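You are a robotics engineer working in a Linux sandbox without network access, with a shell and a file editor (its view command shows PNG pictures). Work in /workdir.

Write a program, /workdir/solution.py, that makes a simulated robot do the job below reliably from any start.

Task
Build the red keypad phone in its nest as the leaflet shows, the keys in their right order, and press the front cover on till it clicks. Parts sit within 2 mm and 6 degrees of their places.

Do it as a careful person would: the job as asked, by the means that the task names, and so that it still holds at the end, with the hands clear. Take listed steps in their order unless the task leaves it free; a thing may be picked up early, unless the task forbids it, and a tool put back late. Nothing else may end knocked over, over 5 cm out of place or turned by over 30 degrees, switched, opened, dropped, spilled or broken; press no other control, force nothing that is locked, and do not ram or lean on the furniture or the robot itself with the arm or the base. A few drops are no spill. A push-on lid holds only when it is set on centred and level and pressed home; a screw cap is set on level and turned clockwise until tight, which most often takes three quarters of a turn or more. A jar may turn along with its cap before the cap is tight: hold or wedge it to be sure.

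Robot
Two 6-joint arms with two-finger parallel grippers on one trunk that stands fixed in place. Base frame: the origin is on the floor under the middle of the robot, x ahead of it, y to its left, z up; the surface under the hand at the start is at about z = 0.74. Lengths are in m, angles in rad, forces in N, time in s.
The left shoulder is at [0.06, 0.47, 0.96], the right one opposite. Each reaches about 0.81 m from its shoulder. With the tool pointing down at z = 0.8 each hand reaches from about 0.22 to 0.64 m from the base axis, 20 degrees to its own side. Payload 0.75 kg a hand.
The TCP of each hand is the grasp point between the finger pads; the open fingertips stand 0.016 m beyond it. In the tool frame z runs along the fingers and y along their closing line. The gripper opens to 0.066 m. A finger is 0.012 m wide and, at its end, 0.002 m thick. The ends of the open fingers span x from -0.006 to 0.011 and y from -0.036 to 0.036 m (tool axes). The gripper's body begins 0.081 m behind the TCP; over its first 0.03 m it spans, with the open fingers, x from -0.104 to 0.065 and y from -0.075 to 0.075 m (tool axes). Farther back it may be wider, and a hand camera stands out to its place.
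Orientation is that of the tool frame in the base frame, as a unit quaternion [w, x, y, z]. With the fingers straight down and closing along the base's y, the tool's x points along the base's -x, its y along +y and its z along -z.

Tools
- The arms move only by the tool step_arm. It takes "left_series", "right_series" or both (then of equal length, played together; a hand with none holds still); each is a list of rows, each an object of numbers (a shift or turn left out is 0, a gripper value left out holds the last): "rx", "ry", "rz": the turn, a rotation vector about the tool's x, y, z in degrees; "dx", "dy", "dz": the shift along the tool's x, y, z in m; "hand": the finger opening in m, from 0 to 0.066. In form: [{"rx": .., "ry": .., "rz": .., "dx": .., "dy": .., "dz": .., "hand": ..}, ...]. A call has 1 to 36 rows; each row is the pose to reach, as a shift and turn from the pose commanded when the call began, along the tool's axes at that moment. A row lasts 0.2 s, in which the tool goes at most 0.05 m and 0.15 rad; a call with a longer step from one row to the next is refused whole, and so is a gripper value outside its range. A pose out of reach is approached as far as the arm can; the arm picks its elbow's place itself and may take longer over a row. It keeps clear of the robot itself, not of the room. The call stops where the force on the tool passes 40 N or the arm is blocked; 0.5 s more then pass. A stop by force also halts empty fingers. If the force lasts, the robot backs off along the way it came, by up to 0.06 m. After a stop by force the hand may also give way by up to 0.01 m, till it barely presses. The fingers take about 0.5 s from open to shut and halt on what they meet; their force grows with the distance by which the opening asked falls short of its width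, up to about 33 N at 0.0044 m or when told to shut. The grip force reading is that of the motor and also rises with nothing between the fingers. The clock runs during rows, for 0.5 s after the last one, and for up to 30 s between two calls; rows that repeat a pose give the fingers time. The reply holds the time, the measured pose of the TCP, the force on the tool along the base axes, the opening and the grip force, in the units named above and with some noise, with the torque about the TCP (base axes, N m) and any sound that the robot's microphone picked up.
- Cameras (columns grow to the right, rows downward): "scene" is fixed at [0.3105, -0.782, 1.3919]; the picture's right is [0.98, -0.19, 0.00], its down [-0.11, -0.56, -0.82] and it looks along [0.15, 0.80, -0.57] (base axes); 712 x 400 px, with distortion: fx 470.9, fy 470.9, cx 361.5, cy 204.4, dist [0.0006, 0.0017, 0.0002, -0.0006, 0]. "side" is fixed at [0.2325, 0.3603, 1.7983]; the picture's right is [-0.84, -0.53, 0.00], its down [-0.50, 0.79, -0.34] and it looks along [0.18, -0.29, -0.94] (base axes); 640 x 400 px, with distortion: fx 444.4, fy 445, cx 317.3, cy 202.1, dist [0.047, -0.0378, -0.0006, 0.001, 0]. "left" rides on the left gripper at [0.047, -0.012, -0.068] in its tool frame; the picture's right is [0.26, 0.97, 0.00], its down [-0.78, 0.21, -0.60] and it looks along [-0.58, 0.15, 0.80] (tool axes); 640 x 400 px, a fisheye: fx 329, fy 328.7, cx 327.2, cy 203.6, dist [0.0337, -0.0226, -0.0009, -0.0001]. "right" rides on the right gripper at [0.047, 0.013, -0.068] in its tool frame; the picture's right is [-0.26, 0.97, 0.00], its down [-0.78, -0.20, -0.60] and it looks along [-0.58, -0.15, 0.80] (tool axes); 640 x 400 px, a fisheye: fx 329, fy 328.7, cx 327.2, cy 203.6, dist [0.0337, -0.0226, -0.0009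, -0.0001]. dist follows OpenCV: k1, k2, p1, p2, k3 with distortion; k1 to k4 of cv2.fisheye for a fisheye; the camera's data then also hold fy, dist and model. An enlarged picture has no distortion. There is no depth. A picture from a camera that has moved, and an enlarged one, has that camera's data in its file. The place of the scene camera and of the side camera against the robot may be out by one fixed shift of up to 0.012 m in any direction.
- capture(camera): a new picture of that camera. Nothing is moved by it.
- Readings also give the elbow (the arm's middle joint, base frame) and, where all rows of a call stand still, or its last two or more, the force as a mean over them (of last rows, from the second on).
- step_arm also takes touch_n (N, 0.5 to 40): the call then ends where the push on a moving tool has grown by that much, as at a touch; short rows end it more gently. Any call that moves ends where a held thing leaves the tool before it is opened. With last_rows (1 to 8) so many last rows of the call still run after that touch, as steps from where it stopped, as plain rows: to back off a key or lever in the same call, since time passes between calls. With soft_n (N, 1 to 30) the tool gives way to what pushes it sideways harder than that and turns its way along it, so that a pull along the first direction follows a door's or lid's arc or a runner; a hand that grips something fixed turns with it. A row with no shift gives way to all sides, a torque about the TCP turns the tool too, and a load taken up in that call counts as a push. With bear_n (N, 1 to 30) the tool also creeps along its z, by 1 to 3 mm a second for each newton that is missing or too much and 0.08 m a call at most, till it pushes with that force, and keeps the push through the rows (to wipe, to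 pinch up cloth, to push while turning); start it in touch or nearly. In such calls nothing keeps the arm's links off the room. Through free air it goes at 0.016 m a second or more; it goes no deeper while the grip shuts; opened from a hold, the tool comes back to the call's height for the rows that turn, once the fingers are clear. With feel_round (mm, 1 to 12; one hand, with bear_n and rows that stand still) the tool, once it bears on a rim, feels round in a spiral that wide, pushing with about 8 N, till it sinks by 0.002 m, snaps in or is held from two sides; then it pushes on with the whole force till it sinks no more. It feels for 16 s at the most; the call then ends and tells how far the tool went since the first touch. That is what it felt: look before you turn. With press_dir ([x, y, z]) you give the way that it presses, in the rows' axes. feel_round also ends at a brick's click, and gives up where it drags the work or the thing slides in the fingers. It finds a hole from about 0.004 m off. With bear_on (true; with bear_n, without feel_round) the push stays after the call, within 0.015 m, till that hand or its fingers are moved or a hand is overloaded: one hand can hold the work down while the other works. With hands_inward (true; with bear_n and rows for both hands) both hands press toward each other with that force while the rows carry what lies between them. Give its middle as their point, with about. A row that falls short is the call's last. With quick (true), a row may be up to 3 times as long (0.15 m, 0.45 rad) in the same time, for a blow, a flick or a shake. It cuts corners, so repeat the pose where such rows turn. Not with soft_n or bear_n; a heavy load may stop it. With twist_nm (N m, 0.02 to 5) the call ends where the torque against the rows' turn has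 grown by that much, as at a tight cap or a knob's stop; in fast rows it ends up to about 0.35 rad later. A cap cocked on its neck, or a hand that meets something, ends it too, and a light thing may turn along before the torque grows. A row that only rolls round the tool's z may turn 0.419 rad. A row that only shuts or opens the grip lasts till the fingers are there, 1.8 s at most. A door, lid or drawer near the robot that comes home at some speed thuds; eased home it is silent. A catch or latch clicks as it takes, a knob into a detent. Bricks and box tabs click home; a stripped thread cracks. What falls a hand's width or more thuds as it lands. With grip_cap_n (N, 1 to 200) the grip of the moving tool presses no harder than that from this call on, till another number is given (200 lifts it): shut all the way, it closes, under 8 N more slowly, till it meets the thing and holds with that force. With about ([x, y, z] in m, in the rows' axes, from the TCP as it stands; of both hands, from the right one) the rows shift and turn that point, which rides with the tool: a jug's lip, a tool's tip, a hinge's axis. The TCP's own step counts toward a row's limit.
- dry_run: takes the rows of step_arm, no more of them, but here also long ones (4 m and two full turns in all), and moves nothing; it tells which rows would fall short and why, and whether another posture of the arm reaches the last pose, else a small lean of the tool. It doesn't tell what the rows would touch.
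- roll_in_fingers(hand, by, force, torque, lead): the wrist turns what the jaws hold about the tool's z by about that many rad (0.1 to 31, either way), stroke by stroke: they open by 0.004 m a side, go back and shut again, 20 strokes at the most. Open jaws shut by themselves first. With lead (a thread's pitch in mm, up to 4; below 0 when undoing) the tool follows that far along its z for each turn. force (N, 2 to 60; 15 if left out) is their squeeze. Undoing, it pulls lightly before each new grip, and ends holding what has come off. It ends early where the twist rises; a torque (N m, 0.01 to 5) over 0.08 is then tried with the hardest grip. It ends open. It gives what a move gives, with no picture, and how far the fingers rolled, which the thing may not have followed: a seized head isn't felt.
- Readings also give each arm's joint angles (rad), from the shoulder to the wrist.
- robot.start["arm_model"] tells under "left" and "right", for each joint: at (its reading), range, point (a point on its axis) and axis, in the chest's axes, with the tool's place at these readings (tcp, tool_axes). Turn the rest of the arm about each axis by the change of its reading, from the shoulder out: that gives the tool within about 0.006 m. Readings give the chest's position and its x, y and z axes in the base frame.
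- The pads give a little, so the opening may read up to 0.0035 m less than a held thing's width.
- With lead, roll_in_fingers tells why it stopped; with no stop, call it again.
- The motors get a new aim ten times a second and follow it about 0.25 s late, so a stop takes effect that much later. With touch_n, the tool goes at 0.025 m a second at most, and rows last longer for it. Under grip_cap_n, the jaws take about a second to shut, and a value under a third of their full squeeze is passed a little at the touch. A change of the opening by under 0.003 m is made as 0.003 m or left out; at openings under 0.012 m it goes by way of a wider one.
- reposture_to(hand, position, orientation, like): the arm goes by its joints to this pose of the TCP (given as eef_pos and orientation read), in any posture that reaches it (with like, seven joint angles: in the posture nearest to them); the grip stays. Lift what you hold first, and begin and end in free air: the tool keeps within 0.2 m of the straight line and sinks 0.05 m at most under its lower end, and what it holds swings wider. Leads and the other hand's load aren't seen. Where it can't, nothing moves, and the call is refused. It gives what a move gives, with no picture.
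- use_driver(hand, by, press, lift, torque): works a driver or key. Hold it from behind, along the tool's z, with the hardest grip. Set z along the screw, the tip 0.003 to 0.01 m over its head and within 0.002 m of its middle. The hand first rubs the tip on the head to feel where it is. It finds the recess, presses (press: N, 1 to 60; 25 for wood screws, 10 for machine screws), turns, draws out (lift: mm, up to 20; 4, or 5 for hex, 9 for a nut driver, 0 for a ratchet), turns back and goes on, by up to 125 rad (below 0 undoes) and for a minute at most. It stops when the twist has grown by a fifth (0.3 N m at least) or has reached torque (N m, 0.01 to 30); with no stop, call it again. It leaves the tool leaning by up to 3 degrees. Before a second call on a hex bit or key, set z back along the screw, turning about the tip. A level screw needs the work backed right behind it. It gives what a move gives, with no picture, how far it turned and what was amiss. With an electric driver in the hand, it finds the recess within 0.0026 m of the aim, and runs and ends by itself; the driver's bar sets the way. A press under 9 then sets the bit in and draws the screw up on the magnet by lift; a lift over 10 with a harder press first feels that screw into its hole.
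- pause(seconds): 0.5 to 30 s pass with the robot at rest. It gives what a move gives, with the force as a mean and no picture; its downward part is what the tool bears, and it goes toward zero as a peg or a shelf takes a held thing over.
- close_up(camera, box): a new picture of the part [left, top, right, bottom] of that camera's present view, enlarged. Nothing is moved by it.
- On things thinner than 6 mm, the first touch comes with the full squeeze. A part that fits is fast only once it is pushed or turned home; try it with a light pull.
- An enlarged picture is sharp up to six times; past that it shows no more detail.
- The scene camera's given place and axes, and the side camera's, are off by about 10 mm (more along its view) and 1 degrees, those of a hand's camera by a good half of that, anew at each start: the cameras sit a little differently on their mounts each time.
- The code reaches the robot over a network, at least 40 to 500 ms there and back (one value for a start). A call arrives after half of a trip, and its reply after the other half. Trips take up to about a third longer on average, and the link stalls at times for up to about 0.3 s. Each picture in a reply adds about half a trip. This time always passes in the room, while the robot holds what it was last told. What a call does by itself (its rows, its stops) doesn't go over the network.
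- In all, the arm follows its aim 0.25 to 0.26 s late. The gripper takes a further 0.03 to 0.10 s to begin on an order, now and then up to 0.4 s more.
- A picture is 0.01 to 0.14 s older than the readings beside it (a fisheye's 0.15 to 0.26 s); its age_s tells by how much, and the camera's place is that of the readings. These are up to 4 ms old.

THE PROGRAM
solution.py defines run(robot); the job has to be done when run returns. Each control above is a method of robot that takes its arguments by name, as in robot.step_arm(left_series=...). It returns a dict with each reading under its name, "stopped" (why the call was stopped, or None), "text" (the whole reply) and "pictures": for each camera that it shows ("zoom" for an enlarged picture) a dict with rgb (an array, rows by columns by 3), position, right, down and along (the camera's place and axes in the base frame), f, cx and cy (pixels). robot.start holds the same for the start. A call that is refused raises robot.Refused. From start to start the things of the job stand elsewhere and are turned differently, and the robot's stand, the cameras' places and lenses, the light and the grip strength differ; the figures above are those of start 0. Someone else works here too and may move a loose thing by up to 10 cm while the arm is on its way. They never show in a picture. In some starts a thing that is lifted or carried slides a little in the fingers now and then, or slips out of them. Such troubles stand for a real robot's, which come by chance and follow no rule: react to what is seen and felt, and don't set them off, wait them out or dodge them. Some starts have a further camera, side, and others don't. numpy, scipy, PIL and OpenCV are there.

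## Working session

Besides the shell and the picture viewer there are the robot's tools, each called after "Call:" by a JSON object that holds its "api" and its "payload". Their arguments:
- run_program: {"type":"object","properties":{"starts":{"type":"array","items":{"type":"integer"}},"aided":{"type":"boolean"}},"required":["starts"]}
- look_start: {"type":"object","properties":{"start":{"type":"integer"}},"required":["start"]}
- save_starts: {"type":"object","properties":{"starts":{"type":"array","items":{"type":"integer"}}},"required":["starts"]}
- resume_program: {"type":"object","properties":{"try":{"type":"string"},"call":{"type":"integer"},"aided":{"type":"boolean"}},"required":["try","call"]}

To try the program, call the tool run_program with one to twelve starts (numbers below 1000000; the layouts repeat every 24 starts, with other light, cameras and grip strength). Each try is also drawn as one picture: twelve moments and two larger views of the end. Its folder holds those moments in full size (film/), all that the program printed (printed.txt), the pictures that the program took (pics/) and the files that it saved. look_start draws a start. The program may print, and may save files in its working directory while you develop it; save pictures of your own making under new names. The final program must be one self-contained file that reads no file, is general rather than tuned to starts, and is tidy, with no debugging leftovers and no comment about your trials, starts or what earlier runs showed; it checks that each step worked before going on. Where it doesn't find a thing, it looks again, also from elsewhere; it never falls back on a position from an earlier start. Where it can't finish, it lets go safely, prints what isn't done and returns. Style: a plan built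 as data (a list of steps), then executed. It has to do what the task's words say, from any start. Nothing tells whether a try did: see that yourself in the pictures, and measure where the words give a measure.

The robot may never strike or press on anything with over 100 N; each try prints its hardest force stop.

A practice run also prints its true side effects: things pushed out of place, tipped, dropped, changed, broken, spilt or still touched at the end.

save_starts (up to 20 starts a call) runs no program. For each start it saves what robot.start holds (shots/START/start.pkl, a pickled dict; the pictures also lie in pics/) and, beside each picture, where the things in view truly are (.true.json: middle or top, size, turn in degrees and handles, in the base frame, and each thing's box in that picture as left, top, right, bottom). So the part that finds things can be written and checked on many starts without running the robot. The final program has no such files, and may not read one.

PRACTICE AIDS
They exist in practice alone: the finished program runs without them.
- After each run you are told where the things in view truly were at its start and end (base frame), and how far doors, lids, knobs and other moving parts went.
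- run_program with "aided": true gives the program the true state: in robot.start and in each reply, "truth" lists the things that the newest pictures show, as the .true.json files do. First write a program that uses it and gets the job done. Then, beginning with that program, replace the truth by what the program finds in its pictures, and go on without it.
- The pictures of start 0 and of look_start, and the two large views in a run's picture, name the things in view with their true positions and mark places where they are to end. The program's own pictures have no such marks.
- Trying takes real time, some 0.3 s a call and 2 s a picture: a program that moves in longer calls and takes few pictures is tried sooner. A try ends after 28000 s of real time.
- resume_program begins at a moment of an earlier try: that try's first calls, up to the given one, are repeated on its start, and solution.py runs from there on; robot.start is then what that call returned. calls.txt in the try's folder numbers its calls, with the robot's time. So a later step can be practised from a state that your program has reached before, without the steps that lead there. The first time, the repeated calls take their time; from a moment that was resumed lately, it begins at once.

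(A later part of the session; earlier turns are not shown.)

```bash
cd /workdir; cat src/3_vision.py
```

```text
# ---------------------------------------------------------------- fitting shapes to pictures

OVERSAMPLE = 2
NEAREST = 0.004
HIDDEN = 1
PROFILE = 5
REACH = 4
PROFILE_WEIGHTS = np.exp(-0.5 * (np.arange(-PROFILE, PROFILE + 1) / 2.2) ** 2).astype(np.float32)


class Picture:
    """A pinhole picture, the pose of its camera and the shapes that hide a part of it."""

    def __init__(self, rgb, focal, centre, camera, hiding=()):
        self.rgb, self.focal, self.centre, self.camera, self.hiding = rgb, focal, centre, camera, hiding
        self.size = np.array(rgb.shape[1::-1])
        self.hues = None

    def move(self, frame):
        self.camera, self.hiding = frame @ self.camera, [(shape, frame @ place) for shape, place in self.hiding]

    def project(self, seen):
        """The pixels of points given in the camera's frame."""
        return seen[..., :2] / np.maximum(seen[..., 2:], NEAREST) * self.focal + self.centre

    def pixels(self, points):
        return self.project(carry(inverse(self.camera), points))

    def shows(self, pixels, margin=0):
        return ((pixels >= margin) & (pixels <= self.size - 1 - margin)).all(axis=-1)

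    def scale_at(self, point):
        """Pixels per metre at a point."""
        return self.focal / max(carry(inverse(self.camera), point)[2], NEAREST)

    def cut_out(self, points, reduction):
        """The part of the picture about these points, made smaller."""
        pixels, margin = self.pixels(points), 20 * reduction
        low = np.clip(pixels.min(axis=0) - margin, 0, self.size - 2 * reduction).astype(int)
        high = np.clip(pixels.max(axis=0) + margin, low + 2 * reduction, self.size).astype(int)
        size = (high - low) // reduction
        high = low + size * reduction
        rgb = cv2.resize(self.rgb[low[1]:high[1], low[0]:high[0]], tuple(size), interpolation=cv2.INTER_AREA)
        return Picture(cv2.GaussianBlur(rgb.astype(np.float32), (0, 0), 0.6), self.focal / reduction,
                       (self.centre - low + 0.5) / reduction - 0.5, self.camera, self.hiding)


def normals_of(quads):
    normals = np.cross(quads[:, 1] - quads[:, 0], quads[:, 3] - quads[:, 0])
    return normals / (np.linalg.norm(normals, axis=1, keepdims=True) + 1e-18)


def facing(quads, eye):
    return ((eye - quads[:, 0]) * normals_of(quads)).sum(axis=1) > 0


def in_front(loop):
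    """What is left of a loop of points before the camera."""
    if loop[:, 2].min() >= NEAREST:
        return loop
    kept = []
    for a, b in zip(loop, np.roll(loop, -1, 0)):
        if a[2] >= NEAREST:
            kept.append(a)
        if (a[2] >= NEAREST) != (b[2] >= NEAREST):
            kept.append(a + (b - a) * (NEAREST - a[2]) / (b[2] - a[2]))
    return np.reshape(kept, (-1, 3))


def paint(canvas, picture, shape, place, first, plain=False):
    """Paint the numbers of a shape's faces from far to near: two for each slab, for light and for shade."""
    seen = inverse(picture.camera) @ place
    eye = inverse(seen)[:3, 3]

    def grid(points):
        return np.round(np.clip((picture.project(points) + 0.5) * OVERSAMPLE - 0.5, -3e4, 3e4) * 16).astype(np.int32)

    def loops_of(rings):
        return [loop for loop in (grid(in_front(carry(seen, ring))) for ring in rings) if len(loop)]

    faces = []
    for index, (slab, (under, over)) in enumerate(zip(shape.slabs, shape.caps)):
        if eye[2] > slab.top * MM:
            faces.append((slab.top * MM - eye[2], index, 2 * index + (place[2, 2] < 0.5), loops_of(over)))
        elif eye[2] < slab.bottom * MM < slab.top * MM:
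            faces.append((eye[2] - slab.bottom * MM, -index, 2 * index + (place[2, 2] > -0.5), loops_of(under)))
    front = facing(shape.pieces, eye)
    pieces = shape.pieces[front]
    numbers = 2 * shape.piece_slab[front] + (normals_of(pieces) @ place[2, :3] < 0.75)
    away, quads = (pieces.mean(axis=1) - eye).round(7), carry(seen, pieces)
    faces += [(-abs(step[2]), -np.hypot(step[0], step[1]), number, loops_of([piece]) if near else [drawn])
              for step, number, piece, drawn, near in zip(away, numbers, pieces, grid(quads),
                                                          quads[..., 2].min(axis=1) < NEAREST)]
    for _, _, number, loops in sorted(faces, key=lambda face: face[:2]):
        if loops:
            cv2.fillPoly(canvas, loops, int(first if plain else first + number), cv2.LINE_8, 4)


def render(picture, scene):
    """The face numbers that (shape, pose) pairs give, their colours, and the last shape's first number."""
    canvas = np.zeros(picture.size[::-1] * OVERSAMPLE, np.uint16)
    colours, first = [np.array([COLOURS["mat"], COLOURS["dark"]], np.float32)], 0
    for shape, place in scene:
        first = sum(map(len, colours))
        paint(canvas, picture, shape, place, first)
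        colours.append(shape.colours)
    for shape, place in picture.hiding:
        paint(canvas, picture, shape, place, HIDDEN, plain=True)
    return canvas, np.vstack(colours), first


def face_at(canvas, pixels):
    index = np.round((pixels + 0.5) * OVERSAMPLE - 0.5).astype(int)
    return canvas[np.clip(index[..., 1], 0, canvas.shape[0] - 1),
                  np.clip(index[..., 0], 0, canvas.shape[1] - 1)].astype(int)


def edge_points(picture, shape, place, canvas, first):
    """Points along the visible edges: in the shape, in the picture, their normals and their trust."""
    seen = inverse(picture.camera) @ place
    eye, walls = inverse(seen)[:3, 3], shape.walls
    tall = walls[:, 3, 2] > walls[:, 0, 2]
    front = facing(walls, eye)
    starts = np.vstack([walls[:, 3], walls[:, 0], walls[:, 0]])
    ends = np.vstack([walls[:, 2], walls[:, 1], walls[:, 3]])
    trust = np.tile(shape.wall_trust, 3) * np.concatenate([
        front | (eye[2] > walls[:, 3, 2]), tall & (front | (eye[2] < walls[:, 0, 2])),
        tall & (front != front[shape.previous_wall])])
    seen_starts, seen_ends = carry(seen, starts), carry(seen, ends)
    lines = picture.project(seen_ends) - picture.project(seen_starts)
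    lengths = np.linalg.norm(lines, axis=1)
    usable = np.minimum(lengths, 1500) * (trust > 0) * (np.minimum(seen_starts[:, 2], seen_ends[:, 2]) > 0.01)
    run = np.cumsum(usable)
    spacing = np.clip(run[-1] / 600, 2.5, 7)
    marks = np.arange(spacing / 2, run[-1], spacing)
    edge = np.searchsorted(run, marks)
    points = ends[edge] + (starts[edge] - ends[edge]) * ((run[edge] - marks) / usable[edge])[:, None]
    pixels = picture.project(carry(seen, points))
    normals = lines[edge, ::-1] * (1, -1) / lengths[edge, None]
    faces = face_at(canvas, pixels[:, None] + normals[:, None] * np.array([-1, 1, -3.5, 3.5])[:, None])
    own = (faces[:, :2] - first) // 2 == np.tile(shape.wall_slab, 3)[edge, None]
    keep = (faces[:, 0] != faces[:, 1]) & own.any(axis=1) & (faces != HIDDEN).all(axis=1) & picture.shows(pixels, 4)
    return points[keep], pixels[keep], normals[keep], trust[edge][keep] * spacing / 6


@dataclass
class Edges:
    """Points of a shape, each with the line in the picture on which it was found."""
    points: np.ndarray
    normals: np.ndarray
    offsets: np.ndarray
    weights: np.ndarray
    sought: float

    def misses(self, picture, place):
        """How many pixels each point is off its line, and how that changes with a twist of the shape."""
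        seen = inverse(picture.camera) @ place
        points = carry(seen, self.points)
        inward = -(self.normals * points[:, :2]).sum(axis=1) / points[:, 2]
        slopes = np.column_stack([self.normals, inward]) * (picture.focal / points[:, 2:]) @ seen[:3, :3]
        return ((self.normals * picture.project(points)).sum(axis=1) - self.offsets,
                np.hstack([slopes, np.cross(self.points, slopes)]))


def find_edges(picture, shape, place, behind):
    """Search across each edge for the change of colour that the rendering has there."""
    canvas, colours, first = render(picture, [*behind, (shape, place)])
    points, pixels, normals, trust = edge_points(picture, shape, place, canvas, first)
    if len(points) < 8:
        return None

    def across(steps):
        return pixels[:, None] + normals[:, None] * steps[:, None]

    wanted = colours[face_at(canvas, across(np.arange(-4 * (PROFILE + 3), 4 * (PROFILE + 3) + 1) / 4))]
    wanted = cv2.GaussianBlur(wanted, (0, 1), sigmaX=3.6, sigmaY=0.01)[:, ::4]
    wanted = (wanted[:, 2:] - wanted[:, :-2])[:, 2:-2]
    line, along = across(np.arange(-PROFILE - REACH - 1, PROFILE + REACH + 2)), normals[:, None, ::-1] * (-1, 1)
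    found = sum(cv2.remap(picture.rgb, (line + step * along).astype(np.float32), None, cv2.INTER_LINEAR,
                          borderMode=cv2.BORDER_REPLICATE) for step in (-1.3, 0, 1.3)) / 3
    found = np.lib.stride_tricks.sliding_window_view(found[:, 2:] - found[:, :-2], 2 * PROFILE + 1, axis=1)
    strength = np.einsum("nkc,nkc,k->n", wanted, wanted, PROFILE_WEIGHTS)[:, None] + 1e-6
    likeness = np.einsum("ndck,nkc->nd", found, wanted * PROFILE_WEIGHTS[:, None]) / np.sqrt(
        strength * (np.einsum("ndck,ndck,k->nd", found, found, PROFILE_WEIGHTS) + 60 + 0.02 * strength))
    steps = np.arange(-REACH, REACH + 1)
    best = np.argmax((likeness - 0.12 * (steps / REACH) ** 2)[:, 1:-1], axis=1) + 1
    before, peak, after = (likeness[np.arange(len(best)), best + k] for k in (-1, 0, 1))
    shift = steps[best] + np.clip(0.5 * (before - after) / np.minimum(before - 2 * peak + after, -1e-6), -1, 1)
    sought = trust * np.clip(np.sqrt(strength[:, 0]) / 60, 0, 1)
    sure = np.clip((peak - 0.45) / 0.35, 0, 1) * (peak >= np.maximum(before, after) - 0.03)
    return Edges(points, normals, (normals * pixels).sum(axis=1) + shift, sought * sure, sought.sum())


def spread(shift, angle):
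    """The covariance of a pose with so much doubt in its position and its turn."""
    return np.diag(np.concatenate([np.broadcast_to(shift, 3), np.broadcast_to(angle, 3)]) ** 2)


@dataclass
class Estimate:
    """A pose, its covariance in its own axes, and the share of the edges that bore it out."""
    pose: np.ndarray
    covariance: np.ndarray
    score: float = 0.0

    def moved(self, frame):
        return Estimate(frame @ self.pose, self.covariance, self.score)

    def loosened(self, shift, angle):
        return Estimate(self.pose, self.covariance + spread(shift, angle), self.score)


def fused(first, second):
    """Two independent estimates of one pose, taken together."""
    gain = first.covariance @ np.linalg.inv(first.covariance + second.covariance)
    return Estimate(first.pose @ twist(gain @ difference(first.pose, second.pose)),
                    first.covariance - gain @ first.covariance, min(first.score, second.score))


CAMERA_DOUBT = spread(0.25 * MM, 0.15 * DEG)
NO_DOUBT = spread(0.01 * MM, 0.01 * DEG)
FINEST_SCALE = 4 / MM


def reductions_for(picture, shape, guess, finest):
    """From the coarsest picture that the guess needs down to the finest."""
    scale = picture.scale_at(carry(guess.pose, shape.middle))
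    doubt = np.sqrt(np.diag(guess.covariance))
    blur = (doubt[:3].max() + doubt[3:].max() * shape.radius * 0.5) * scale
    coarsest = min(blur / 1.5, np.sort(shape.size)[1] * scale / 7)
    levels = [level for level in (16, 11, 8, 5, 3, 2, 1) if finest < level <= coarsest]
    return levels + [finest, finest]


def fit(picture, shape, guess, behind=(), camera_doubt=CAMERA_DOUBT, finest=1, start=None):
    """What is known of a shape's pose once this picture is added to the guess."""
    start = start or guess
    place = start.pose
    finest = max(finest, int(picture.scale_at(carry(place, shape.middle)) / FINEST_SCALE))
    pull = np.linalg.inv(guess.covariance + camera_doubt)
    for reduction in reductions_for(picture, shape, start, finest):
        part = picture.cut_out(carry(place, shape.walls.reshape(-1, 3)), reduction)
        edges = find_edges(part, shape, place, behind)
        if edges is None and reduction == finest:
            return Estimate(guess.pose, guess.covariance)
        if edges is None:
            continue
        for tolerance in (2.0, 2.0, 1.2, 1.0, 0.8):
            misses, slopes = edges.misses(part, place)
            weights = edges.weights / (1 + (misses / tolerance) ** 2) ** 2
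            information = slopes.T @ (slopes * weights[:, None])
            gradient = slopes.T @ (weights * misses)
            last = place
            place = place @ twist(-np.linalg.solve(information + pull, gradient + pull @ difference(guess.pose, place)))
    score = (edges.weights * np.exp(-0.5 * misses ** 2)).sum() / max(edges.sought, 8.0)
    ray = unit(carry(inverse(place), picture.camera[:3, 3]))
    depth_doubt = picture.focal / picture.scale_at(place[:3, 3]) * 0.08 * MM / shape.radius
    doubt = camera_doubt + np.pad(np.outer(ray, ray) * depth_doubt ** 2, (0, 3))
    damping = np.linalg.inv(np.eye(6) + information @ doubt)
    prior = np.linalg.inv(guess.covariance)
    covariance = np.linalg.inv(damping @ information + prior)
    step = -covariance @ (damping @ gradient + prior @ difference(guess.pose, last))
    return Estimate(last @ twist(step), covariance, score)


# ---------------------------------------------------------------- searching pictures for shapes

HUES = {"mat": (-0.46, -0.245), "white": (-0.01, 0.02), "red": (0.52, 0.26), "green": (-0.42, 0.06),
        "blue": (-0.21, -0.47), "yellow": (0.12, 0.42), "dark": (-0.07, -0.06)}
MAT, WHITE, DARK = (list(HUES).index(name) for name in ("mat", "white", "dark"))
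INK = len(HUES)
FACES = {"top": np.eye(3), "near side": about_x(-np.pi / 2), "far side": about_x(np.pi / 2), "foot": about_x(np.pi)}
CHANCE = np.random.default_rng(1)


def hue_of(rgb):
    """The number of the nearest hue, for colours as they are in neutral light."""
    rgb = np.asarray(rgb, np.float32)
    light = rgb.max(axis=-1)
    red = (rgb[..., 0] - rgb[..., 1]) / (light + 30)
    yellow = ((rgb[..., 0] + rgb[..., 1]) / 2 - rgb[..., 2]) / (light + 30)
    hue = np.argmin([(red - a) ** 2 + (yellow - b) ** 2 for a, b in HUES.values()], axis=0)
    return np.where((hue == WHITE) | (hue == DARK), np.where(light > 112, WHITE, DARK),
                    np.where(light < 45, DARK, hue)).astype(np.uint8)


HUE_TABLE = hue_of(np.moveaxis(np.mgrid[2:256:4, 2:256:4, 2:256:4], 0, -1))


def hues_in(picture):
    """The hue of each pixel, with the light judged by the colour of the mat."""
    if picture.hues is None:
        red, green, blue = sample = picture.rgb[::4, ::4].reshape(-1, 3).T.astype(float)
        mat = (green > 1.5 * red) & (blue > 1.5 * red) & (np.abs(green - blue) < 0.2 * green) & (green > 60)
        gain = np.array(COLOURS["mat"]) / np.median(sample[:, mat], axis=1) if mat.mean() > 0.02 else np.ones(3)
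        rgb = cv2.GaussianBlur(picture.rgb, (3, 3), 0.6) * gain.astype(np.float32)
        picture.hues = HUE_TABLE[tuple(np.moveaxis(np.minimum(rgb, 255).astype(np.uint8) // 4, -1, 0))]
    return picture.hues


def hidden_in(picture):
    return render(picture, [])[0][::OVERSAMPLE, ::OVERSAMPLE] == HIDDEN


def familiar_in(picture, scene):
    """The pixels that have the hue which these (shape, pose) pairs give them."""
    canvas, colours, _ = render(picture, scene)
    canvas = canvas[::OVERSAMPLE, ::OVERSAMPLE]
    return (canvas > HIDDEN) & (hue_of(colours)[canvas] == hues_in(picture))


def with_ink(hues, rgb, scale):
    """The hues, with a spot of ink for each small dark mark that white encloses."""
    light, hues = np.uint8(rgb[..., 0]), hues.copy()
    brightest = cv2.dilate(light, np.ones((int(4 * MM * scale) | 1,) * 2, np.uint8))
    stats = cv2.connectedComponentsWithStats(np.uint8((light < 0.7 * brightest) | (brightest < 100)), connectivity=4)[2]
    for left, top, width, height, _ in stats[1:]:
        if 1.7 * MM < max(width, height) / scale < 7.5 * MM:
            cv2.circle(hues, (int(left + width // 2), int(top + height // 2)), int(3.2 * MM * scale), INK, -1)
    return hues


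def hue_shares(hues, reduction):
    """How much of each hue there is about each pixel of a smaller picture."""
    return np.array([cv2.GaussianBlur(cv2.resize((hues == hue).astype(np.float32), None, fx=1 / reduction,
                                                 fy=1 / reduction, interpolation=cv2.INTER_AREA), (0, 0), 1.1)
                     for hue in range(INK + 1)])


@functools.cache
def probes_of(shape, face):
    """Points on a face of the shape and round it, in groups by the hue to expect, with that hue's share."""
    extent = np.abs(FACES[face] @ shape.size)
    grain = float(np.clip(shape.radius / 14, 0.55 * MM, 3 * MM))
    count = 4 * (int(extent[:2].max() / grain) + 12)
    to_face = pose(FACES[face], -FACES[face] @ shape.middle - UP * extent[2] / 2)
    view = Picture(np.zeros((count, count, 3)), 4 / grain, np.full(2, (count - 1) / 2), pose(about_x(np.pi), UP))
    canvas, colours, _ = render(view, [(shape, to_face)])
    hues = hue_of(colours)[canvas]
    shares = hue_shares(with_ink(hues, colours[canvas], 4 * OVERSAMPLE / grain) if shape.lettered else hues, 4 * OVERSAMPLE)
    x, y = (np.mgrid[:count // 4, :count // 4][::-1] - (count / 4 - 1) / 2) * grain * np.array([1, -1])[:, None, None]
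    outside = np.maximum(np.abs(x) - extent[0] / 2, np.abs(y) - extent[1] / 2) / grain
    groups = []
    for hue, share in enumerate(shares):
        chosen = (outside > 1.5) & (outside < 3) if hue == MAT else share > max(0.6 * share.max(), 0.12)
        points = np.column_stack([x[chosen], y[chosen], np.zeros(chosen.sum())])
        if len(points):
            order = [0]
            while len(order) < min(len(points), 20):
                order.append(np.linalg.norm(points[:, None] - points[order], axis=2).min(axis=1).argmax())
            groups.append((hue, points[order], share[chosen][order], share[outside < 0].sum()))
    return to_face, grain, groups


def search(picture, shape, face, height, allowed=None, count=3, behind=()):
    """The likeliest poses of a shape that lies on a surface at about this height, with this face up.

    What the known things behind it account for counts less as the shape, and more as its surroundings.
    """
    to_face, grain, groups = probes_of(shape, face)
    level, eye = height - carry(to_face, shape.corners)[:, 2].min(), picture.camera[:3, 3]
    aim = picture.camera[:3, :3] @ np.append((picture.size / 2 - picture.centre) / picture.focal, 1)
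    middle = eye + aim * (level - eye[2]) / min(aim[2], -0.3)
    reduction = max(picture.scale_at(middle) * grain, 1.0)
    hues = with_ink(hues_in(picture), picture.rgb, picture.scale_at(middle)) if shape.lettered else hues_in(picture)
    shares = hue_shares(hues, reduction)
    unseen, familiar = (cv2.resize(np.float32(mask), shares.shape[:0:-1], interpolation=cv2.INTER_AREA)
                        for mask in (hidden_in(picture), familiar_in(picture, behind)))
    shares[:INK] *= 1 - 0.55 * familiar
    shares[MAT] = 0.4 + 0.6 * np.minimum(shares[MAT] + familiar, 1)
    shares = np.pad(shares * (1 - unseen), ((0, 0), (1, 1), (1, 1)))
    unseen = np.pad(unseen, 1, constant_values=1)
    to_camera = inverse(picture.camera)

    def cells(seen):
        index = np.clip((picture.project(seen) + 0.5) / reduction + 1, 0, np.array(unseen.shape[::-1]) - 1)
        return index[..., 1].astype(np.int32) * unseen.shape[1] + index[..., 0].astype(np.int32)

    def scores(rotations, positions, probes):
        rotations = (to_camera[:3, :3] @ rotations).astype(np.float32).transpose(0, 2, 1)
        positions = carry(to_camera, positions).astype(np.float32)[:, None]
        total = 1.0
        for hue, points, wanted, _ in groups:
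            index = cells(points[:probes].astype(np.float32) @ rotations + positions)
            met = np.minimum(shares[hue].take(index) / wanted[:probes], 1) + 0.45 * unseen.take(index)
            total = total * (0.03 + np.minimum(met, 1).mean(axis=1))
        return total ** (1 / len(groups))

    reach = 1.6 * (eye[2] - level)
    grid = np.mgrid[-reach:reach:1.5 * grain, -reach:reach:1.5 * grain].reshape(2, -1).T
    spots = np.column_stack([grid + middle[:2], np.full(len(grid), level)])
    spots = spots[picture.shows(picture.pixels(spots)) & (np.linalg.norm(grid, axis=1) <= reach)]
    spots = spots[allowed(spots)] if allowed else spots
    window = (int(2 * shape.radius / grain) | 1,) * 2
    for hue, _, _, amount in groups[1:]:
        around = cv2.boxFilter(shares[hue] + 0.2 * unseen * min(amount / window[0] ** 2, 1), -1, window, normalize=False)
        spots = spots[around.take(cells(carry(to_camera, spots))) > 0.25 * amount]
    if not len(spots):
        return []
    turns = np.array([about_z(yaw) for yaw in np.arange(0, 360, 12) * DEG])
    table = np.array([scores(rotation[None], spots, 7) for rotation in turns])
    best = np.argsort(-table, axis=None)[:150 * count]
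    best = best[table.take(best) > 0.45]
    rotations, positions = turns[best // len(spots)], spots[best % len(spots)]
    found = []
    while len(found) < 2 * count and len(positions):
        rotation, position = rotations[0], positions[0]
        apart = np.linalg.norm(positions - position, axis=1) > 4 * grain
        apart |= np.abs(rotations[:, :, 0] @ rotation[:, 0]) < 0.85
        rotations, positions = rotations[apart], positions[apart]
        found.append(polish(scores, rotation, position, grain, eye))
    found.sort(key=lambda candidate: -candidate[0])
    doubt = spread(np.array([grain, grain, 6 * MM]), np.array([15, 15, 7]) * DEG)
    doubt = np.kron(np.eye(2), FACES[face].T) @ doubt @ np.kron(np.eye(2), FACES[face])
    return [Estimate(place @ to_face, doubt, score) for score, place in found[:count]]


def polish(scores, rotation, position, grain, eye):
    """Improve a rough pose by trying others about it, tilted ones too."""
    change = np.zeros(6)
    steps = np.array([grain, grain, 0.02, 14 * DEG, 14 * DEG, 6 * DEG])
    for _ in range(4):
        tries = change + CHANCE.normal(size=(160, 6)) * steps
        tries[:, 2] = np.clip(tries[:, 2], -0.03, 0.1)
        rotations = Rotation.from_rotvec(tries[:, 3:]).as_matrix() @ rotation
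        positions = position + tries[:, :3] * (1, 1, 0) + (eye - position) * tries[:, 2:3]
        results = scores(rotations, positions, None) * (1 - 0.15 * (tries[:, 3:5] ** 2).sum(axis=1))
        order = np.argsort(-results)
        change, steps = tries[order[:12]].mean(axis=0), 0.5 * steps + 0.4 * tries[order[:12]].std(axis=0)
    return float(results[order[0]]), pose(turn(change[3:]) @ rotation, position + change[:3] * (1, 1, 0)
                                          + (eye - position) * change[2])


def turned_round(estimate, shape):
    """The same estimate with the shape's ends exchanged, about its axis that is nearest to upright."""
    half_turn = np.diag(np.where(np.arange(3) == np.abs(estimate.pose[2, :3]).argmax(), 1.0, -1.0))
    return Estimate(estimate.pose @ turned_about(shape.middle, half_turn), estimate.covariance)


def likeness(picture, shape, place):
    """How well the colours within a shape's outline go with its rendering, from -1 to 1."""
    reduction = max(int(picture.scale_at(place[:3, 3]) * shape.radius / 90), 1)
    part = picture.cut_out(carry(place, shape.corners), reduction)
    canvas, colours, first = render(part, [(shape, place)])
    drawn = cv2.GaussianBlur(cv2.resize(colours[canvas], tuple(part.size), interpolation=cv2.INTER_AREA), (0, 0), 0.9)
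    within = cv2.erode(np.uint8(canvas >= first), np.ones((5, 5), np.uint8))[::OVERSAMPLE, ::OVERSAMPLE] > 0
    if within.sum() < 12:
        return 0.0
    drawn, shown = drawn[within] - drawn[within].mean(axis=0), part.rgb[within] - part.rgb[within].mean(axis=0)
    return float((drawn * shown).sum() / np.sqrt((drawn ** 2 + 4).sum() * (shown ** 2 + 4).sum()))


def standing_out(picture, shape, place):
    """How far the hues within a shape's outline are its own, and those round it are others."""
    canvas, colours, first = render(picture, [(shape, place)])
    canvas, hues = canvas[::OVERSAMPLE, ::OVERSAMPLE], hues_in(picture)
    own = canvas >= first
    distance = cv2.distanceTransform(np.uint8(~own), cv2.DIST_L2, 3) / picture.scale_at(place[:3, 3])
    around = (distance > 0.7 * MM) & (distance < 2.5 * MM) & (canvas != HIDDEN)
    if not own.any() or not around.any():
        return 0.0
    expected = hue_of(colours)[canvas[own]]
    return float((hues[own] == expected).mean() * (hues[around] != np.bincount(expected).argmax()).mean())


def recognise(picture, shapes, guess, behind=()):
    """Which of these shapes of one size lies near the guess, and which way round: its key and its estimate."""
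    first = next(iter(shapes.values()))
    rough = int(np.clip(picture.scale_at(guess.pose[:3, 3]) * first.radius / 70, 1, 3))
    best = max((fit(picture, first, way, behind, finest=rough) for way in (guess, turned_round(guess, first))),
               key=lambda estimate: estimate.score)
    for _ in range(2):
        tests = (likeness,) if tilt_of(best.pose) < 50 * DEG else (likeness, standing_out)
        key, way = max(itertools.product(shapes, (best, turned_round(best, first))),
                       key=lambda choice: sum(test(picture, shapes[choice[0]], choice[1].pose) for test in tests))
        best = fit(picture, shapes[key], Estimate(way.pose, guess.covariance), behind,
                   start=way.loosened(0.7 * MM, 2 * DEG))
        if best.score < 0.25:
            break
    return key, best
```

```bash
cd /workdir; cat src/5_finding.py; cat dev/i2.py; cat dev/i3.py
```

```text
# ---------------------------------------------------------------- finding parts

DIGIT_ROWS = tuple(name for name in SHAPES if name.startswith("row "))
SYMMETRY = {"motor": 360, "speaker": 2, "earpiece": 2}
LEAST_SCORE = 0.42
LEAST_LIKENESS = {"back shell": 0.35, "key frame": 0.25, "motor": 0.55, "display": 0.3}
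TINY, SMALL, MIDDLING = 0.015, 0.025, 0.035


def family_of(name):
    """The parts that look like this one but for their print."""
    return {other: SHAPES[other] for other in (DIGIT_ROWS if name in DIGIT_ROWS else [name])}


def faces_of(name):
    """The faces that a part is looked for with on top: the smaller it is, the more ways it may have fallen."""
    radius = SHAPES[name].radius
    return list(FACES) if radius < SMALL else ["top", "foot"] if radius < MIDDLING else ["top"]


def face_up(place):
    return max(FACES, key=lambda face: place[2, :3] @ FACES[face][2])


def resting(shape, rotation, spot):
    """The pose of a shape that is turned so and touches a surface at this spot."""
    corners = (shape.corners - shape.middle) @ rotation.T
    return pose(rotation, spot - UP * corners[:, 2].min() - rotation @ shape.middle)


def middle_of(name, estimate):
    return carry(estimate.pose, SHAPES[name].middle)


def squared_up(name, estimate, like):
    """Of the poses in which a symmetric part looks the same, the one that is turned most like another."""
    step = 2 * np.pi / SYMMETRY.get(name, 1)
    spin = about_z(np.round(yaw_of(inverse(estimate.pose) @ like) / step) * step)
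    both = np.kron(np.eye(2), spin)
    return Estimate(estimate.pose @ pose(spin), both.T @ estimate.covariance @ both, estimate.score)


def shows_top(picture, estimate):
    return unit(carry(inverse(estimate.pose), picture.camera[:3, 3]))[2] > 0.35


def conviction(picture, name, estimate):
    """How well a picture bears out a part, from 0 to 1."""
    shape = SHAPES[name]
    if estimate.score < LEAST_SCORE:
        return 0.0
    if shows_top(picture, estimate):
        alike, least = likeness(picture, shape, estimate.pose), LEAST_LIKENESS.get(name, 0.65)
    else:
        alike, least = standing_out(picture, shape, estimate.pose), max(0.5, 0.33 / estimate.score)
    return estimate.score * alike if alike > least else 0.0


def rests_near(name, estimate, height):
    return -0.014 < carry(estimate.pose, SHAPES[name].corners)[:, 2].min() - height < 0.035


def sightings_in(pictures, family, face, height, allowed, behind):
    """The convincing sightings of a family's members, as (conviction, name, estimate)."""
    shape = next(iter(family.values()))
    guesses = [(guess, picture) for picture in pictures
               for guess in search(picture, shape, face, height + 0.004, allowed, 2 + len(family), behind)]
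    sightings = []
    for guess, picture in sorted(guesses, key=lambda pair: -pair[0].score)[:6 + 5 * len(family)]:
        name, seen = recognise(picture, family, guess, behind)
        if rests_near(name, seen, height) and allowed(middle_of(name, seen)):
            sightings.append((conviction(picture, name, seen), name, seen))
    return [sighting for sighting in sightings if sighting[0] > 0]


def find_parts(pictures, names, known, table, phone=()):
    """For each of the named parts that the pictures seem to show, where it may be, the likeliest place first.

    The nest is searched too if it is given, as a list of one (shape, pose) pair.
    """
    found = {}
    for upright, name in itertools.product((True, False), sorted(names, key=lambda name: -SHAPES[name].radius)):
        if name in found:
            continue
        others = {**known, **{other: places[0] for other, places in found.items() if face_up(places[0].pose) == "top"}}
        taken = [(SHAPES[other], seen.pose) for other, seen in others.items()]
        allowed = table.may_hold(SHAPES[name], taken, bool(phone))
        family = family_of(name) if upright else {name: SHAPES[name]}
        sightings = [sighting for face in faces_of(name) if (face == "top") == upright
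                     for sighting in sightings_in(pictures, family, face, table.height, allowed, phone)]
        for _, member, seen in sorted(sightings, key=lambda sighting: -sighting[0]):
            if member in names and all(np.linalg.norm((seen.pose - other.pose)[:2, 3]) > 0.015
                                       for other in found.get(member, ())):
                found.setdefault(member, []).append(seen)
    return found


def tilted_variants(name, guess):
    """A guess, and for a small part the same one leaning steeply to each side."""
    middle = SHAPES[name].middle
    axes = [guess.pose[:3, :3].T @ axis for axis in (guess.pose[:3, 0], np.cross(UP, guess.pose[:3, 0]))]
    leans = [turn(axis * angle) for axis in axes for angle in (-45 * DEG, 45 * DEG) if SHAPES[name].radius < SMALL]
    return [guess] + [Estimate(guess.pose @ turned_about(middle, lean), spread(3 * MM, 15 * DEG)) for lean in leans]


def in_both(pictures, name, guess, behind):
    """A part as two pictures from different sides show it: (conviction, name, estimate)."""
    first, second = pictures
    name, seen = recognise(first, family_of(name), guess, behind)
    if seen.score < LEAST_SCORE:
        return 0.0, name, seen
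    shape, ray = SHAPES[name], unit(seen.pose[:3, 3] - first.camera[:3, 3])
    depths = (0.0, -4 * MM, 4 * MM) if shape.radius < SMALL else (0.0,)
    other = max((fit(second, shape, Estimate(shifted(seen.pose, ray * depth), spread(4 * MM, 6 * DEG)), behind)
                 for depth in depths), key=lambda estimate: estimate.score)
    both = fused(seen, other)
    checks = [(picture, fit(picture, shape, Estimate(both.pose, spread(0.5 * MM, DEG)), behind)) for picture in pictures]
    (least, poorer), (most, better) = sorted(((conviction(picture, name, seen), (picture, seen)) for picture, seen in checks),
                                             key=lambda pair: pair[0])
    one_will_do = shows_top(*better) and poorer[1].score > 0.8 * LEAST_SCORE
    return max(least, one_will_do * most / 2), name, both


def study(pictures, name, guess, height, behind=()):
    """The best account of what lies near a guess, from two close pictures."""
    centre, shape = middle_of(name, guess), SHAPES[name]
    ground, orders = max(centre[2] - shape.middle[2], height), (pictures, pictures[::-1])

    def best_of(guesses, order):
        return max([best] + [in_both(order, name, each, behind) for each in guesses], key=lambda account: account[0])

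    best = 0.0, name, guess
    for order in orders:
        best = best_of([guess], order)
    for face, order in itertools.product(faces_of(name), orders):
        if best[0] > 0.4 and tilt_of(best[2].pose) < 35 * DEG:
            break
        for other in search(order[0], shape, face, ground, lambda points: np.hypot(*(points - centre).T[:2]) < 0.025,
                            1, behind):
            best = best_of(tilted_variants(name, other), order)
    for order in orders if shape.radius < TINY and best[0] < 0.2 else ():
        best = best_of([Estimate(resting(shape, about_z(yaw) @ FACES[face], np.append(centre[:2], ground)),
                                 spread(3 * MM, 15 * DEG))
                        for face in ("near side", "foot") for yaw in np.arange(0, 180, 30) * DEG], order)
    return best
from holds import *
name='motor'; sh=SHAPES[name]; ims=[]
get,M=pics('033_start20'); w=state('033_start20/state_2.pkl'); w.seated=['back shell','speaker']; behind=[(w.phone,w.nest)]
for ids in ((65,66),(67,68)):
    ps=[get(i) for i in ids]; g=w.seat_of(name); c=carry(g,sh.middle)
    for p in ps: p.move(inverse(w.shift_in(p,name,g)))
    res=[]
    for yaw in range(0,360,30):
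        G=Estimate(resting(sh,about_z(yaw*DEG)@FACES['near side'],g[:3,3]),spread(3*MM,15*DEG))
        es=[fit(p,sh,G,behind) for p in ps]; res.append((es[0].score+es[1].score,yaw,es))
    for s,yaw,es in sorted(res,key=lambda r:-r[0])[:2]:
        print(ids,yaw,[(P(e.pose),'%.2f like %.2f out %.2f cos %.2f'%(e.score,likeness(p,sh,e.pose),standing_out(p,sh,e.pose),unit(carry(inverse(e.pose),p.camera[:3,3]))[2])) for p,e in zip(ps,es)])
    es=max(res,key=lambda r:r[0])[2]
    ims+=[show(p,sh,e.pose,200,plain=k) for p,e in zip(ps,es) for k in (1,0)]
    for f in FACES: print('  search',f,[[P(e.pose)+'%.2f'%e.score for e in search(p,sh,f,g[2,3],lambda q:np.linalg.norm((q-c)[:,:2],axis=1)<0.025,1)] for p in ps])
sheet(ims,4)
from holds import *
def st(run,k,ids,name,guess=None,seated=None):
    get,M=pics(run); w=state(run+'/state_%d.pkl'%k)
    if seated: w.seated=seated
    S=pickle.load(open('../runs/%s/seen.pkl'%run,'rb')); g=[p for i,n,p in S if i==ids[1] and n==name][0] if guess is None else guess(w)
    ps=[get(i) for i in ids]; t=time.time()
    if seated:
        for p in ps: p.move(inverse(w.shift_in(p,name,g)))
    c,k,e=study(ps,name,Estimate(g,spread(2*MM,4*DEG)),w.table.height,[(w.phone,w.nest)]); T=true_pose(M[ids[1]],name)
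    print(run,ids,'%.2f'%c,k,P(e.pose),'z axis',e.pose[:3,2],T and (T['centre'],T['tilt']),'%.0fs'%(time.time()-t)); return w,get,e
w,get,e=st('033_start20',2,(67,68),'motor',lambda w:w.seat_of('motor'),['back shell','speaker'])
t=time.time(); print([P(x.pose) for x in w.find([get(i) for i in (69,70,71)],['motor'],{},[(w.phone,w.nest)]).get('motor',[])],time.time()-t)
exec(open('p4.py').read().split('for a in sys.argv')[0].replace('from lib import *',''))
w.loose['motor']=[e]; w.loose.pop('speaker'); plan(w,'motor',e.pose)
st('033_start19',12,(153,154),'row *0#')
w,get,e=st('028_start7',6,(98+1,100),'display'); 
t=time.time(); r=w.find([get(i) for i in (101,102,103)],['display'],{},[(w.phone,w.nest)]).get('display',[]); print([P(x.pose) for x in r],time.time()-t)
if r: plan(w,'display',r[0].pose)
```

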